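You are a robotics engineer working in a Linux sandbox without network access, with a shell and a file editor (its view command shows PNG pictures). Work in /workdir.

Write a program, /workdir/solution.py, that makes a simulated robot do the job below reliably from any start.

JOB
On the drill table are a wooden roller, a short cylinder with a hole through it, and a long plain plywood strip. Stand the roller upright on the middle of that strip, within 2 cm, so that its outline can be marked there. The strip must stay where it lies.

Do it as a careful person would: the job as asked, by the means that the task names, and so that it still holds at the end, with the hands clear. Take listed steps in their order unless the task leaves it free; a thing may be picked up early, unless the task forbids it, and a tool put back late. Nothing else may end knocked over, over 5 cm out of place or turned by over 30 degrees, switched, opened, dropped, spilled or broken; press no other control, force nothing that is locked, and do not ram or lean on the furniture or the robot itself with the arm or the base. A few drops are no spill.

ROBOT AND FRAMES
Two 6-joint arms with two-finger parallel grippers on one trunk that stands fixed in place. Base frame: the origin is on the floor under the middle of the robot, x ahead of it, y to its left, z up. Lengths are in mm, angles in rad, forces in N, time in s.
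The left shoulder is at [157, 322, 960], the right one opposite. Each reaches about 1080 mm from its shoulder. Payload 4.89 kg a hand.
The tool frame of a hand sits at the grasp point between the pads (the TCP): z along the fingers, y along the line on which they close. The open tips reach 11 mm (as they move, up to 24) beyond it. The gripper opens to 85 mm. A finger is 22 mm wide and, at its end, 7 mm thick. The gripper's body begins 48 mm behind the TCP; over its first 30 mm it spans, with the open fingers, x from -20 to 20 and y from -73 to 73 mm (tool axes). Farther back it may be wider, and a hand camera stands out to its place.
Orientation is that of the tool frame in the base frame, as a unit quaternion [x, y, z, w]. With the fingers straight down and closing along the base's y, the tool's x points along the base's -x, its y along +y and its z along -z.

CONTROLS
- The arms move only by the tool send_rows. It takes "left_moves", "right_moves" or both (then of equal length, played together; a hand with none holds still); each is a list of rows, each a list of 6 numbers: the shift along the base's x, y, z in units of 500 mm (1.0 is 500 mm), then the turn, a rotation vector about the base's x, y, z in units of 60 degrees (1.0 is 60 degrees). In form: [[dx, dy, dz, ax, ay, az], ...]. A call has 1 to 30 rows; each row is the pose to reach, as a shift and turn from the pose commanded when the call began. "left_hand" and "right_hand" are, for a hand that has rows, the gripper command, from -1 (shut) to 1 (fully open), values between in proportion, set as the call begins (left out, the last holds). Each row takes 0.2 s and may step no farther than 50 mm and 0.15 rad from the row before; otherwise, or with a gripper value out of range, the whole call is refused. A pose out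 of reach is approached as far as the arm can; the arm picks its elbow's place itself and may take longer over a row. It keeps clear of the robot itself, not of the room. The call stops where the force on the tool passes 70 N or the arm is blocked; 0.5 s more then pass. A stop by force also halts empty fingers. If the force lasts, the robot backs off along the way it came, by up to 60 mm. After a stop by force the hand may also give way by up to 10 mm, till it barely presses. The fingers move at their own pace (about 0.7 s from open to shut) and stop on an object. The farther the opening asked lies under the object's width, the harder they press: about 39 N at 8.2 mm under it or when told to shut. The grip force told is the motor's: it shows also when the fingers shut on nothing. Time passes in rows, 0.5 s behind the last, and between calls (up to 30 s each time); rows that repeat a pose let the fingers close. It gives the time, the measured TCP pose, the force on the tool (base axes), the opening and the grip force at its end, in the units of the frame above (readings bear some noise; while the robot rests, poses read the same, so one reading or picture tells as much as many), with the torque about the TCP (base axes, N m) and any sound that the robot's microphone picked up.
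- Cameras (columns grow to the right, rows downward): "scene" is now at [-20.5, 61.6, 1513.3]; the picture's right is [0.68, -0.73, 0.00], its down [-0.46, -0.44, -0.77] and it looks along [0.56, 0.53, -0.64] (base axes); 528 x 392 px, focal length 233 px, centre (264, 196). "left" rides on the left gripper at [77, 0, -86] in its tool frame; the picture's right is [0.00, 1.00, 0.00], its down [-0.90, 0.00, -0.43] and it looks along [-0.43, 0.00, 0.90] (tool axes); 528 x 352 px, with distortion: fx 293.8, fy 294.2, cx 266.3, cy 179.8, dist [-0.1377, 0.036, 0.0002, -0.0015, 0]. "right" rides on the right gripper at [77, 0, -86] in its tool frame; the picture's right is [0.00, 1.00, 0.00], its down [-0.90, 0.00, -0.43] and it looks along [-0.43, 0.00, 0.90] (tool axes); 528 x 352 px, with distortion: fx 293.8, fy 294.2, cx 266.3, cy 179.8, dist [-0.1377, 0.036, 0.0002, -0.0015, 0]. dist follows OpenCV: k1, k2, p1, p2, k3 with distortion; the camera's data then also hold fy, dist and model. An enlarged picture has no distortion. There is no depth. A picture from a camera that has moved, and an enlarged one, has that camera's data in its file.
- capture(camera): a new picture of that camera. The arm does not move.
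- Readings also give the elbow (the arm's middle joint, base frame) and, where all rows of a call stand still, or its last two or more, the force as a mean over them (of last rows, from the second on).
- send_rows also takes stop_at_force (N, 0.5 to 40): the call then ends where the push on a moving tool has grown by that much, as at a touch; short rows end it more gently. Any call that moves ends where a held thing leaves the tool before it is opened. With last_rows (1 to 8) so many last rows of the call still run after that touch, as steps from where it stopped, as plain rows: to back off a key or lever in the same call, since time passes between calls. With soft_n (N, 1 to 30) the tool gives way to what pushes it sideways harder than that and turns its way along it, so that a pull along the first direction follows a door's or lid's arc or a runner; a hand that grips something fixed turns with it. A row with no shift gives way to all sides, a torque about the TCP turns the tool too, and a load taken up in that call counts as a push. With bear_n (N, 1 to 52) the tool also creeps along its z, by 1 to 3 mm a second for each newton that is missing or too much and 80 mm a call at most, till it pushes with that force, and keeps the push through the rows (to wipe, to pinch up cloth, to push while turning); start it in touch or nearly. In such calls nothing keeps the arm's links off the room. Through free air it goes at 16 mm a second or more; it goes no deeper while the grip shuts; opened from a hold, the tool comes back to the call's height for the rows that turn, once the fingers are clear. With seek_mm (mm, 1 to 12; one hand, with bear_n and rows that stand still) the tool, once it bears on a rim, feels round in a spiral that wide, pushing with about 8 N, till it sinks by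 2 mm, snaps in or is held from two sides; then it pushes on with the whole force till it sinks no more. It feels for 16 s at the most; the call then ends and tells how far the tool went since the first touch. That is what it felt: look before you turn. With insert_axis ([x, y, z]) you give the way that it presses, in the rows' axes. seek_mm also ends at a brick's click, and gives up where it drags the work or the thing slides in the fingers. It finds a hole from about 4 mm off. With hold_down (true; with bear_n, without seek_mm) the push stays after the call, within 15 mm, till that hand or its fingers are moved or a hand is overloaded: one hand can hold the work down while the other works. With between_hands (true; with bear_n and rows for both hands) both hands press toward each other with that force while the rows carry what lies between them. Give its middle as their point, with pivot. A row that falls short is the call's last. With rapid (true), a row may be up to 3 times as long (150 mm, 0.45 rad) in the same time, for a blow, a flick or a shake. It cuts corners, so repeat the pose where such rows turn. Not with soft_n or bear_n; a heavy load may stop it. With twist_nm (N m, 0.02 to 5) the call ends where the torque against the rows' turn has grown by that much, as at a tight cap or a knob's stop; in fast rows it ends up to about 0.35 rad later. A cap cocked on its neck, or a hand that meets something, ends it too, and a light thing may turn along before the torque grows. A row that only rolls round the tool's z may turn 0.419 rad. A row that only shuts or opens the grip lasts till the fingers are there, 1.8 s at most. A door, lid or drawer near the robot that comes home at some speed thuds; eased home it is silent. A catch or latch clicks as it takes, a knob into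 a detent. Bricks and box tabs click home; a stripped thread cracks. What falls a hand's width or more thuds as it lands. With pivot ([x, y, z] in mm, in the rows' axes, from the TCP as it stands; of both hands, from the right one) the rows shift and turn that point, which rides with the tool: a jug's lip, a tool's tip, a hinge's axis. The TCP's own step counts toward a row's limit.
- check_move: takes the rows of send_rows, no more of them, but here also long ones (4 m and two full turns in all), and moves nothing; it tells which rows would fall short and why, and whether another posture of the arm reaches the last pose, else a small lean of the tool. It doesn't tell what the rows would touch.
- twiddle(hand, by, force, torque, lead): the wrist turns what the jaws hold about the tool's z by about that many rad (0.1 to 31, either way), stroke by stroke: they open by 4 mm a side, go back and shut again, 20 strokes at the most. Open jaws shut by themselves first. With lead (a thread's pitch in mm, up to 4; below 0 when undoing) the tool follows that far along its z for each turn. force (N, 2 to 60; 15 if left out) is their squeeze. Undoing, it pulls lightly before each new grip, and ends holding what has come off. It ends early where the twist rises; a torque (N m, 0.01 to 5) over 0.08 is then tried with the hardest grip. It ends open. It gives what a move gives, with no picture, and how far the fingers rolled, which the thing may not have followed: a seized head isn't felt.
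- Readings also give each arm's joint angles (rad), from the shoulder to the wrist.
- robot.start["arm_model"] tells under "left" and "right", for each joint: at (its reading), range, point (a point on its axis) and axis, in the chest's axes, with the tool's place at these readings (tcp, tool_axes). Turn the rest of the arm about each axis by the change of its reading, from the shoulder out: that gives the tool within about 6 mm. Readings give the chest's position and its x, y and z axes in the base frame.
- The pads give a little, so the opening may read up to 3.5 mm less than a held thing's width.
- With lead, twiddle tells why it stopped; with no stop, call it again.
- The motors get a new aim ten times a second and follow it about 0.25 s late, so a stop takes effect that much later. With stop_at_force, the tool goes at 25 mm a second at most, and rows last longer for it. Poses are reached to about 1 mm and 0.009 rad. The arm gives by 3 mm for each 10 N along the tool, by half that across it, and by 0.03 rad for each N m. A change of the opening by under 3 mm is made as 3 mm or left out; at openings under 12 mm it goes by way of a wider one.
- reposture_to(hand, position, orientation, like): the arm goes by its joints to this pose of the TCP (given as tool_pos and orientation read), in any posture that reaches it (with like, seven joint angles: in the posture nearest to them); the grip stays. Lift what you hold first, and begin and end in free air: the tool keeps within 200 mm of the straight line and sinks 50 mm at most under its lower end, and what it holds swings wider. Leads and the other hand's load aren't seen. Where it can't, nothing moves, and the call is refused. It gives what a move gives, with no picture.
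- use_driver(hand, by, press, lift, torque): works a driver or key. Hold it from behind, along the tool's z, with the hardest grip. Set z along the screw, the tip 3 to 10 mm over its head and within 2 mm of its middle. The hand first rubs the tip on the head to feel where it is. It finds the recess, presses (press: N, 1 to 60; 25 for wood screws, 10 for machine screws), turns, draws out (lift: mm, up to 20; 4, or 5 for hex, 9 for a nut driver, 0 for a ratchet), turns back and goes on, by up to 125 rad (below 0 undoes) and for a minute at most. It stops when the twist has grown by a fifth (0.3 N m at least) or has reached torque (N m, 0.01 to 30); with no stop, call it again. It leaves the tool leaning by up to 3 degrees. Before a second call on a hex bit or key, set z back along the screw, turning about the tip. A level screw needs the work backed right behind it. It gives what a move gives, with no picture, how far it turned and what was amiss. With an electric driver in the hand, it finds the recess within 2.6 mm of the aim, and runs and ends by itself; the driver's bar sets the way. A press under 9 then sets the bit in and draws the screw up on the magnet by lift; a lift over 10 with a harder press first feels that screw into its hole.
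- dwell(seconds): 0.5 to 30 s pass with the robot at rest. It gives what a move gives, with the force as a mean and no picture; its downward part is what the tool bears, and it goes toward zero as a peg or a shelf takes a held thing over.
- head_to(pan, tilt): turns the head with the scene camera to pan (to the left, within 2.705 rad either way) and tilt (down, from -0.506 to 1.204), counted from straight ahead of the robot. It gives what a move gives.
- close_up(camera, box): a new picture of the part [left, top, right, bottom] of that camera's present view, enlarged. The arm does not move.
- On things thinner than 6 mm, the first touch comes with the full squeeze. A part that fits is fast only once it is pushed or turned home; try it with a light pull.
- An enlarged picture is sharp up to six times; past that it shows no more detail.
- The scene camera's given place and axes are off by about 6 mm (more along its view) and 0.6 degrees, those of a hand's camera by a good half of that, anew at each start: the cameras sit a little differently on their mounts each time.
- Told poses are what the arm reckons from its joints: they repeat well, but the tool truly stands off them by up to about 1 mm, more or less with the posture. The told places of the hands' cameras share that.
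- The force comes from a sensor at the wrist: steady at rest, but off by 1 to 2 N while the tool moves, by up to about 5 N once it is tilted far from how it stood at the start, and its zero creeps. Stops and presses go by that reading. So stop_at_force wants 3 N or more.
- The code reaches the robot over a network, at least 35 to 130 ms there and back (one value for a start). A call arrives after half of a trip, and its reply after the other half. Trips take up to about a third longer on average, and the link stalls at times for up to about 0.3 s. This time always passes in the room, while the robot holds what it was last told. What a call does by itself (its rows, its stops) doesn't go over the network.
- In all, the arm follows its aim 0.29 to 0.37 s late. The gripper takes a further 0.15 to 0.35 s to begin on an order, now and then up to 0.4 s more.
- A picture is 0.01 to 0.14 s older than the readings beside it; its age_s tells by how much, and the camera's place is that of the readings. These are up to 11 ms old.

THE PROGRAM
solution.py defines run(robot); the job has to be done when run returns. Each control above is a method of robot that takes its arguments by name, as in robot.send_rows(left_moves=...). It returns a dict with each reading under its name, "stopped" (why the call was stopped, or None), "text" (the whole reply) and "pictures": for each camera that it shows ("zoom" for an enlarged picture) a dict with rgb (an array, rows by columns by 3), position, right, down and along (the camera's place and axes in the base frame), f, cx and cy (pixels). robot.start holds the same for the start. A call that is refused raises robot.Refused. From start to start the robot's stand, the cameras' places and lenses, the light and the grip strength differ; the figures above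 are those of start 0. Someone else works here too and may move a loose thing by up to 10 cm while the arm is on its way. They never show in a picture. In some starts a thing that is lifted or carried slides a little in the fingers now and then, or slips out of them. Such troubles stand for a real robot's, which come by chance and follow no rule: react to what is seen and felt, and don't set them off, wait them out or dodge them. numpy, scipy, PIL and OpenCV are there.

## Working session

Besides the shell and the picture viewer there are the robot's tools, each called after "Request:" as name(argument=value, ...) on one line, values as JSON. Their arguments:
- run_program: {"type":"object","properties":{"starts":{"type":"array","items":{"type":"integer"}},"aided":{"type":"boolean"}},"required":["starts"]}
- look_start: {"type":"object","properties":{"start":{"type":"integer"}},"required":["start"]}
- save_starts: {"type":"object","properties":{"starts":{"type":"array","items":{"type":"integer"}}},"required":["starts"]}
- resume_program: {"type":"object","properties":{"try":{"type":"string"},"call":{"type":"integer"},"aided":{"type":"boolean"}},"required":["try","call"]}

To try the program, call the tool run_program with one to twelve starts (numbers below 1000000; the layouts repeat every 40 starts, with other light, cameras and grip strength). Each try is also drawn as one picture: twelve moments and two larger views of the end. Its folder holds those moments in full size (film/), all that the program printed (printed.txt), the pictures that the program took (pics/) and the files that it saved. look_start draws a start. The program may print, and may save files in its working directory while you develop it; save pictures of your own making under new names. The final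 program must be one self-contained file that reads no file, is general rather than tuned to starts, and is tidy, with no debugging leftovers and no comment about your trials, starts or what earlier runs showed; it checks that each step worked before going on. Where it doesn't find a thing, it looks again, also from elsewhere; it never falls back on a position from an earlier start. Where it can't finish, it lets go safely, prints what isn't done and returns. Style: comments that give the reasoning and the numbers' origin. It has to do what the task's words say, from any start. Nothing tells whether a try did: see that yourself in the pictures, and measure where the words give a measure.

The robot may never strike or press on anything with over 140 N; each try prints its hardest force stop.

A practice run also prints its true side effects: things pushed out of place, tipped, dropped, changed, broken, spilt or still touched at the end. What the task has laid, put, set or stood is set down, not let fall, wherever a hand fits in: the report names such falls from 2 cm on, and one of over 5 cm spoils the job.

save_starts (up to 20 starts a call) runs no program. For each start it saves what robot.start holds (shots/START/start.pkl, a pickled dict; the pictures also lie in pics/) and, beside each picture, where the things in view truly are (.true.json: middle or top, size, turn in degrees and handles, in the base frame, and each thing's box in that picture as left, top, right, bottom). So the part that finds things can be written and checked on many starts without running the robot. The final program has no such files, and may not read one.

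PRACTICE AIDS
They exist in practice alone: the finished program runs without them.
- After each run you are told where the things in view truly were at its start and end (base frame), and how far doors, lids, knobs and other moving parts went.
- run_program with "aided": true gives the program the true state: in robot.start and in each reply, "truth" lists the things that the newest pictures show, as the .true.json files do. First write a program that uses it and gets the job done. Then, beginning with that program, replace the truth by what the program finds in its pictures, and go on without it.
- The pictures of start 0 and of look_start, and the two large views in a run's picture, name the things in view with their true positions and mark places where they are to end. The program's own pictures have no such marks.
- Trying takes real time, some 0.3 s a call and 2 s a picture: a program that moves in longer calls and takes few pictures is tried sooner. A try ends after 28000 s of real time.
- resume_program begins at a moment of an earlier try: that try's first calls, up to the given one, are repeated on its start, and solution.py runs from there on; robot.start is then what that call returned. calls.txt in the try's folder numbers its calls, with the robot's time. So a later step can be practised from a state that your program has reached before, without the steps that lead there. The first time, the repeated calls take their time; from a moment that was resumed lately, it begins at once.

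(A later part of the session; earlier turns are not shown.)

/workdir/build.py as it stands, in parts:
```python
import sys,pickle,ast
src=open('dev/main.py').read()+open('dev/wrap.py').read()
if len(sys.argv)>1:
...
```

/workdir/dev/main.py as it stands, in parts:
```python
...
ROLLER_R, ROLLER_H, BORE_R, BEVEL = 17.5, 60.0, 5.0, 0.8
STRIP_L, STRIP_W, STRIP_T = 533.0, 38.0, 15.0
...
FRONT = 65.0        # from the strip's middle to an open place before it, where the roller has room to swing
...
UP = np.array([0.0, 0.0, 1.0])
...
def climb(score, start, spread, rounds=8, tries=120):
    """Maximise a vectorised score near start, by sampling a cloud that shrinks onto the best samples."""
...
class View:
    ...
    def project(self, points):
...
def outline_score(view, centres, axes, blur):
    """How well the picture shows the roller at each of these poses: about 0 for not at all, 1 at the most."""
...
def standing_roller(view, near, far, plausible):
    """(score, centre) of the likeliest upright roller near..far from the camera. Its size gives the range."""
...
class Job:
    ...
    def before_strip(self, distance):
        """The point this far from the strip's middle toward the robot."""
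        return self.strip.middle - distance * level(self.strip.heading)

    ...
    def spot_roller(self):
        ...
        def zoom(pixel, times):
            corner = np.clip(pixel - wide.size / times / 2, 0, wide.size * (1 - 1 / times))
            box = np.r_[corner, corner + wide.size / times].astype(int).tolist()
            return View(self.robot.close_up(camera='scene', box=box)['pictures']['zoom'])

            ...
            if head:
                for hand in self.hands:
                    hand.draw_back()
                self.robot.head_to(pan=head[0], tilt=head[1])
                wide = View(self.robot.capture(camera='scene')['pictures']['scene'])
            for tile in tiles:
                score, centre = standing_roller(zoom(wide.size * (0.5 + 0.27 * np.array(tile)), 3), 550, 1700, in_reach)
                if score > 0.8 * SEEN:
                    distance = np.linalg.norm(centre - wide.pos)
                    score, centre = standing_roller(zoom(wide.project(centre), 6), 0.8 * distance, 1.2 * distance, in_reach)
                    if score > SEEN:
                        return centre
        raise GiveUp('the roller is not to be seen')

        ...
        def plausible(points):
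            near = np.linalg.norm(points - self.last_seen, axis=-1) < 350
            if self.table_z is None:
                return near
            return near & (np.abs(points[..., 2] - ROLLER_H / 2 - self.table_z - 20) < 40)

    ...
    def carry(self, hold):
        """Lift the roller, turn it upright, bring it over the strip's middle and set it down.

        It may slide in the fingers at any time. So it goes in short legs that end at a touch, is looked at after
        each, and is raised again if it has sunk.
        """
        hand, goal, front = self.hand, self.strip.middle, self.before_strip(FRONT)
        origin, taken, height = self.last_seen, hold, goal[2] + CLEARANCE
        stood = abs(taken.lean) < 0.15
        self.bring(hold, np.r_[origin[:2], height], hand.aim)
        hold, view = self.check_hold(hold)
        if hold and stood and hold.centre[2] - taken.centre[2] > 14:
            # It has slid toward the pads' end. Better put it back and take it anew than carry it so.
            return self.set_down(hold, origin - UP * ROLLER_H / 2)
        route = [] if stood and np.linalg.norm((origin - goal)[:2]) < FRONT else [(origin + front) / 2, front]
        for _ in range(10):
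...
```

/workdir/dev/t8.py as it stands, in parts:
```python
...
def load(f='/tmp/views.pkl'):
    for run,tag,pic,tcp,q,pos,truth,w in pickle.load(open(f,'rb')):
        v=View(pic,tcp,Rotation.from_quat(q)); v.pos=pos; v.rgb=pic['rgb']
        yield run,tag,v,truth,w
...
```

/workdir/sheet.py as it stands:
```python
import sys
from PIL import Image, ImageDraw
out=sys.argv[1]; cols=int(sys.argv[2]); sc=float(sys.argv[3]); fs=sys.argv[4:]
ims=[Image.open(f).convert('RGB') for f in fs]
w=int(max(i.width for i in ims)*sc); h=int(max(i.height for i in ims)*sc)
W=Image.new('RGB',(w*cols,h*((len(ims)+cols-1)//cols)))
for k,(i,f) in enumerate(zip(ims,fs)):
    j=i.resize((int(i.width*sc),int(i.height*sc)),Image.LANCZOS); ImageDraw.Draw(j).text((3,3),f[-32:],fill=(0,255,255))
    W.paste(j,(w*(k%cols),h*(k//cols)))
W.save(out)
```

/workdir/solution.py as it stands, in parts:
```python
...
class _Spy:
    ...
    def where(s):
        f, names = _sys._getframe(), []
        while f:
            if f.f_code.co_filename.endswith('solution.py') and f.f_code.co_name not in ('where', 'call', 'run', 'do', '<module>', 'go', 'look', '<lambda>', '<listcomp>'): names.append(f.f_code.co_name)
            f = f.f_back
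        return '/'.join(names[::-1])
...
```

```bash
cd /workdir && python3 sheet.py /tmp/a.png 2 1.2 runs/009_start14/pics/080_right.png runs/009_start14/pics/083_right.png runs/009_start14/pics/086_right.png runs/009_start14/pics/093_right.png; python3 - <<'E'
import pickle,numpy as np
from scipy.spatial.transform import Rotation as R
L=pickle.load(open('/workdir/runs/009_start14/log2.pkl','rb'))
for e in L[-9:]:
    r=e['read']; t=e['truth']['wooden roller']
    q=R.from_quat(r['right_orientation'])
    print(e['tag'],r['right_tool_pos'],np.round(q.as_matrix().T,2).tolist(),t['centre'],t['tilt'],t['yaw'],r['right_torque'],r['right_joint angles'])
E
```

```text
pick_lying [816.3, -200.3, 867.7] [[-0.86, 0.18, -0.48], [0.21, 0.98, -0.0], [0.47, -0.1, -0.88]] [826.0, -202.0, 859.0] 90 78.0 [0.14, -0.07, 0.04] [0.166, 0.717, 0.0, 1.529, 2.714, 1.747, 0.332]
carry/check_hold [816.2, -200.6, 899.5] [[-0.86, 0.18, -0.48], [0.21, 0.98, 0.0], [0.47, -0.1, -0.88]] [826.0, -202.0, 891.0] 90 79.0 [0.12, -0.12, 0.01] [0.166, 0.672, 0.0, 1.511, 2.651, 1.745, 0.332]
carry/check_hold [817.6, -201.6, 898.5] [[-0.86, 0.18, -0.48], [0.21, 0.98, 0.0], [0.47, -0.1, -0.88]] [827.0, -203.0, 890.0] 90 79.0 [0.14, -0.08, 0.02] [0.164, 0.675, 0.0, 1.51, 2.651, 1.745, 0.33]
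carry/check_hold [817.7, -201.0, 898.5] [[-0.86, 0.18, -0.48], [0.21, 0.98, -0.0], [0.47, -0.1, -0.87]] [827.0, -202.0, 890.0] 90 78.0 [0.13, -0.05, 0.02] [0.166, 0.677, 0.0, 1.511, 2.663, 1.751, 0.33]
carry/check_hold [815.5, -200.3, 908.3] [[0.46, -0.09, 0.88], [-0.21, -0.98, 0.0], [0.87, -0.18, -0.47]] [824.0, -202.0, 899.0] 6 -35.0 [0.23, -0.01, 0.3] [0.229, 0.817, 0.0, 1.693, 3.553, 1.955, -2.93]
carry/check_hold [882.3, -212.4, 906.7] [[0.46, -0.09, 0.88], [-0.21, -0.98, 0.0], [0.87, -0.18, -0.47]] [891.0, -214.0, 898.0] 5 -35.0 [0.22, 0.01, 0.3] [0.187, 0.906, 0.0, 1.494, 3.452, 1.918, -2.951]
carry/set_down/check_hold [882.9, -212.4, 902.9] [[0.47, -0.1, 0.88], [-0.21, -0.98, 0.0], [0.86, -0.18, -0.48]] [891.0, -213.0, 894.0] 4 -34.0 [0.26, 0.21, 0.31] [0.185, 0.908, 0.0, 1.491, 3.435, 1.915, -2.946]
survey/stereo/look_at [634.6, -162.6, 1103.8] [[-0.88, 0.18, -0.44], [0.2, 0.98, -0.0], [0.43, -0.09, -0.9]] [893.0, -214.0, 888.0] 0 -34.0 [0.16, -0.06, 0.02] [0.288, 0.141, 0.0, 1.684, 2.231, 1.78, 0.445]
survey/stereo/look_at [762.3, -190.3, 1147.8] [[-0.98, 0.21, -0.07], [0.21, 0.98, -0.0], [0.07, -0.02, -1.0]] [893.0, -214.0, 888.0] 0 -34.0 [-0.04, -0.05, -0.02] [0.141, 0.555, 0.0, 0.859, 1.484, 1.595, 0.351]
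```

View /tmp/a.png

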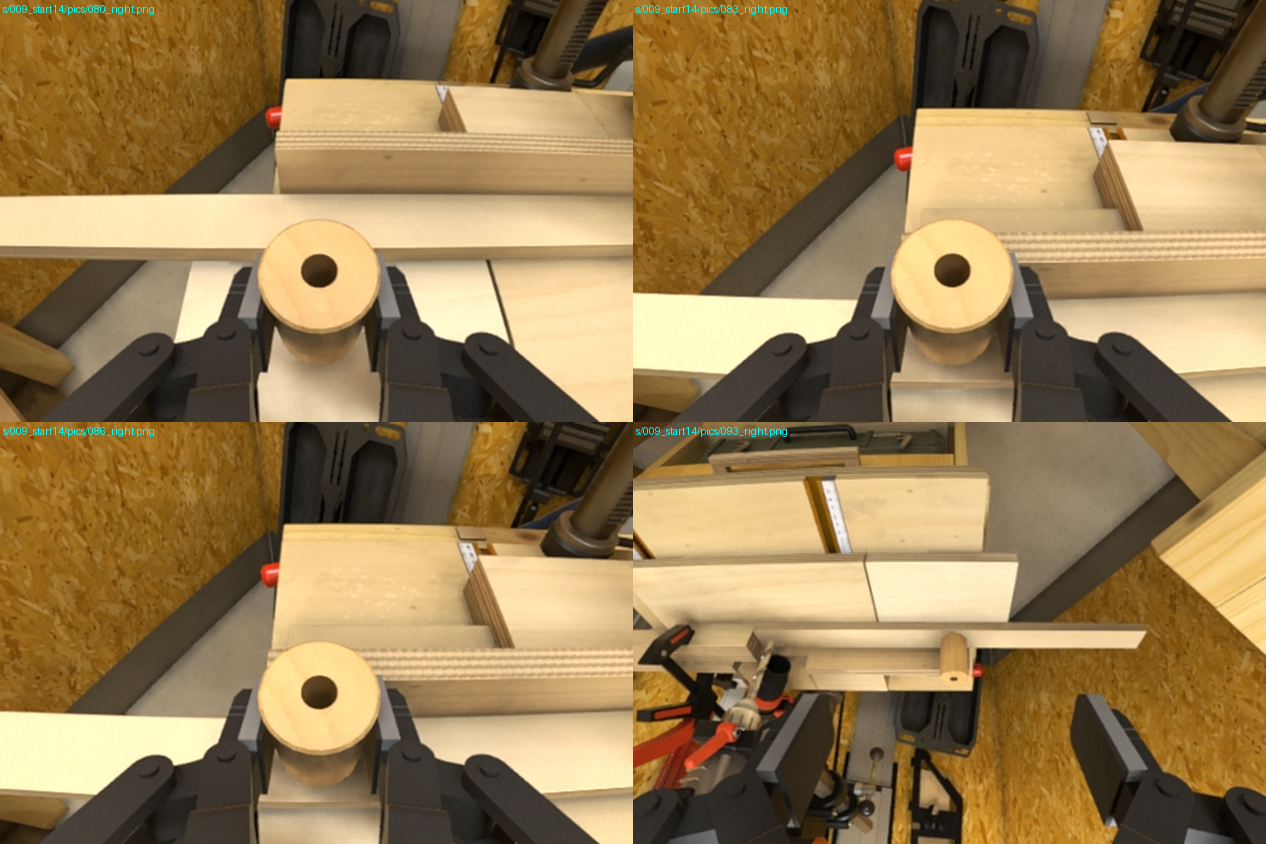

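```bash
cd /workdir && cat > dev/t11.py <<'E'
import pickle,numpy as np,glob,sys,re
for f in sorted(sum([glob.glob(a) for a in sys.argv[1:]],[])):
    L=pickle.load(open(f+'/log2.pkl','rb'))
    T=L[-1]['truth']; s=T['plywood strip']; r=T['wooden roller']
    a=np.radians(s['yaw']); u=np.array([np.cos(a),np.sin(a)]); v=np.array([-u[1],u[0]])
    d=np.subtract(r['centre'],s['centre'])[:2]
    tr=open(f+'/trace.txt').read()
    off=re.findall(r'strip_offset (\S+)',tr)
    F=[l[l.index(' F '):l.index('|')] for l in tr.splitlines() if 'set_down/bring' in l or 'set_down/lower' in l][-2:]
    print(f[5:],'u %.1f v %.1f'%(d@u,d@v),off,*F)
E
python3 dev/t11.py 'runs/00[5-9]*'
```

```text
005_start14 u -2.2 v 0.6 ['-0.5']  F [-0.4, 0.2, 0.7] 
005_start15 u -4.4 v 0.5 ['2.0']  F [0.3, -0.4, 1.7] 
005_start16 u -8.2 v 0.3 ['0.0']  F [0.4, -0.4, 0.6] 
005_start17 u -1.0 v -0.2 ['-0.5']  F [0.9, 0.4, 0.4] 
006_start20 u -1.4 v 1.7 ['1.0']  F [0.0, 0.1, 0.6]   F [0.5, -0.1, 1.2] 
006_start21 u -0.8 v 0.5 ['1.0']  F [0.4, 0.7, 0.9]   F [0.1, 0.1, 1.1] 
006_start22 u -2.9 v -0.6 ['-2.0']  F [0.3, 0.0, 0.8] 
006_start23 u -3.1 v 0.4 ['0.0']  F [0.7, -1.4, 0.5]   F [1.2, -1.2, 0.6] 
006_start24 u -3.1 v 0.4 ['-1.5']  F [0.3, 0.1, 0.5] 
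006_start25 u 0.6 v 2.2 ['1.5']  F [0.4, 0.3, 0.7] 
006_start26 u -0.4 v 2.0 ['0.5']  F [-0.8, -0.3, 1.2]   F [-0.8, -0.5, 1.1] 
006_start27 u 0.8 v 1.2 ['3.0']  F [-0.3, -0.1, 0.7] 
006_start28 u -1.0 v -0.2 ['-1.0']  F [0.3, 0.4, 0.8] 
006_start29 u -2.9 v -0.6 ['-0.5']  F [-0.4, 0.0, 0.4] 
006_start30 u -0.8 v -1.2 ['-2.0']  F [0.3, -0.1, 1.8] 
006_start31 u -3.1 v 0.4 ['1.0']  F [0.7, 0.0, 0.7] 
007_start0 u -3.6 v -3.6 ['0.0']  F [1.5, -1.7, 1.0]   F [1.5, -1.5, 2.2] 
007_start16 u -7.3 v 0.5 ['2.0']  F [-0.5, 2.5, -4.6]   F [0.4, 1.9, -2.7] 
007_start2 u -2.2 v -8.7 ['3.0']  F [0.4, 1.9, 3.1]   F [1.3, 1.8, 4.5] 
007_start3 u 0.3 v 2.2 ['2.5']  F [-0.6, -1.8, 2.8]   F [-0.6, -1.2, 3.9] 
008_start0 u -2.2 v 0.3 ['1.5']  F [-0.4, -0.3, -0.4]   F [-0.1, -0.2, 0.9] 
008_start1 u -3.4 v 1.3 ['3.0']  F [1.5, -0.9, 1.3]   F [2.4, -1.1, 2.8] 
008_start2 u -4.5 v -3.0 ['0.0']  F [0.9, 2.7, 3.7]   F [1.2, 2.7, 4.8] 
008_start4 u 1.7 v 1.4 ['-0.5']  F [0.4, 1.1, 1.0]   F [0.2, 1.3, 2.3] 
008_start5 u 0.8 v -3.9 ['0.0']  F [-1.3, -2.1, 0.7]   F [-0.7, -2.1, 1.6] 
008_start6 u -3.4 v 2.2 ['2.0']  F [-2.4, -1.5, -1.2]   F [-2.3, -1.1, 0.2] 
008_start7 u -3.1 v 0.4 ['0.0']  F [0.3, 3.7, -2.0]   F [1.0, 4.2, -0.6] 
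008_start8 u -5.5 v 1.9 ['4.5', '4.5']  F [-2.9, -0.7, 1.5]   F [-2.0, -0.6, 3.2] 
009_start10 u -3.4 v 1.3 ['1.5']  F [0.6, -0.2, 0.4]   F [0.9, -0.4, 1.6] 
009_start11 u -2.2 v 0.6 ['-1.0']  F [-0.6, 0.1, -0.4]   F [-0.3, -0.2, 1.5] 
009_start12 u -2.2 v 0.3 ['0.5']  F [-0.2, 0.7, -0.2]   F [0.9, 0.8, 0.7] 
009_start13 u -2.4 v 1.5 ['0.5']  F [1.0, -0.6, -0.8]   F [1.0, -0.8, -0.1] 
009_start14 u -4.7 v 3.1 ['0.0']  F [-6.6, -1.7, -1.1]   F [-4.4, -2.0, -1.9] 
009_start9 u -3.9 v 1.3 ['2.5']  F [-0.5, -0.2, 1.0]   F [0.1, -0.1, 2.3] 
```

```bash
cd /workdir && python3 - <<'E'
s=open('dev/main.py').read()
def rep(a,b):
    global s
    assert s.count(a)==1,a
    s=s.replace(a,b)
rep("""        hand, goal, front = self.hand, self.strip.middle, self.before_strip(FRONT)
""","""        hand, front = self.hand, self.before_strip(FRONT)
        goal = self.before_strip(STRIP_W / 2 - ROLLER_R)    # flush with the front edge: the fence is right behind
""")
open('dev/main.py','w').write(s)
E
awk 'length>120{print FILENAME": "FNR": "length": "$0}' dev/main.py; python3 -m pyflakes dev/main.py 2>&1 | head
```

```text
dev/main.py: 170: 121:     outline = np.array([[[11, y + 7, 3], [11, y + 7, 10]], [[11, y + 6, 11], [11, y + 1, 11]], [[9, y, 11], [-5, y, 11]],
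dev/main.py: 253: 126:         scores = np.where(plausible(centres), outline_score(view, centres.reshape(-1, 3), UP, 1.5).reshape(len(spots), -1), 0)
dev/main.py: 260: 121:                 shift, score = climb(lambda s: outline_score(view, centre + s @ frame, UP, 1.0), np.zeros(3), np.ones(3))
dev/main.py: 367: 124:             band = ndimage.uniform_filter1d(np.minimum(rise[:-width], -rise[width:]), int(STRIP_L / 10), 1, mode='constant')
dev/main.py: 574: 124:                     score, centre = standing_roller(zoom(wide.project(centre), 6), 0.8 * distance, 1.2 * distance, in_reach)
dev/main.py: 648: 123:         better, score = climb(lambda c: np.mean([outline_score(view, c, UP, 1.0) for view in views], 0), centre, [2, 2, 3])
python3.13: No module named pyflakes
```

```bash
cd /workdir && python3 - <<'E'
s=open('dev/main.py').read()
def rep(a,b):
    global s
    assert s.count(a)==1,a
    s=s.replace(a,b)
rep("""    outline = np.array([[[11, y + 7, 3], [11, y + 7, 10]], [[11, y + 6, 11], [11, y + 1, 11]], [[9, y, 11], [-5, y, 11]],
                        [[-11, y, 5], [-11, y, -8]], [[-11, y, -8], [-11, y, -22]]])
""","""    outline = np.array([[[11, y + 7, 3], [11, y + 7, 10]], [[11, y + 6, 11], [11, y + 1, 11]],
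                        [[9, y, 11], [-5, y, 11]], [[-11, y, 5], [-11, y, -8]], [[-11, y, -8], [-11, y, -22]]])
""")
rep("""        scores = np.where(plausible(centres), outline_score(view, centres.reshape(-1, 3), UP, 1.5).reshape(len(spots), -1), 0)
""","""        scores = outline_score(view, centres.reshape(-1, 3), UP, 1.5).reshape(len(spots), -1) * plausible(centres)
""")
rep("""                shift, score = climb(lambda s: outline_score(view, centre + s @ frame, UP, 1.0), np.zeros(3), np.ones(3))
""","""                shift, score = climb(lambda s: outline_score(view, centre + s @ frame, UP, 1.0), [0, 0, 0], [1, 1, 1])
""")
rep("""            band = ndimage.uniform_filter1d(np.minimum(rise[:-width], -rise[width:]), int(STRIP_L / 10), 1, mode='constant')
""","""            both_edges = np.minimum(rise[:-width], -rise[width:])
            band = ndimage.uniform_filter1d(both_edges, int(STRIP_L / 10), 1, mode='constant')
""")
rep("""                    distance = np.linalg.norm(centre - wide.pos)
                    score, centre = standing_roller(zoom(wide.project(centre), 6), 0.8 * distance, 1.2 * distance, in_reach)
""","""                    closer, distance = zoom(wide.project(centre), 6), np.linalg.norm(centre - wide.pos)
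                    score, centre = standing_roller(closer, 0.8 * distance, 1.2 * distance, in_reach)
""")
rep("""        better, score = climb(lambda c: np.mean([outline_score(view, c, UP, 1.0) for view in views], 0), centre, [2, 2, 3])
""","""        better, score = climb(lambda c: np.mean([outline_score(v, c, UP, 1.0) for v in views], 0), centre, [2, 2, 3])
""")
open('dev/main.py','w').write(s)
E
awk 'length>120{print FILENAME": "FNR": "length": "$0}' dev/main.py
python3 - <<'E'
import ast,re
src=open('/workdir/dev/main.py').read(); t=ast.parse(src)
names=set()
for n in ast.walk(t):
    if isinstance(n,(ast.FunctionDef,ast.ClassDef)): names.add(n.name)
    if isinstance(n,ast.Name) and isinstance(n.ctx,ast.Store): names.add(n.id)
    if isinstance(n,ast.Attribute) and isinstance(n.ctx,ast.Store): names.add(n.attr)
print([n for n in names if len(re.findall(r'\b%s\b'%n,src))<2])
E
grep -n -i -E 'trial|start [0-9]|run [0-9]|earlier run|truth|debug' dev/main.py; cp dev/main.py solution.py
```

```text
[]
```

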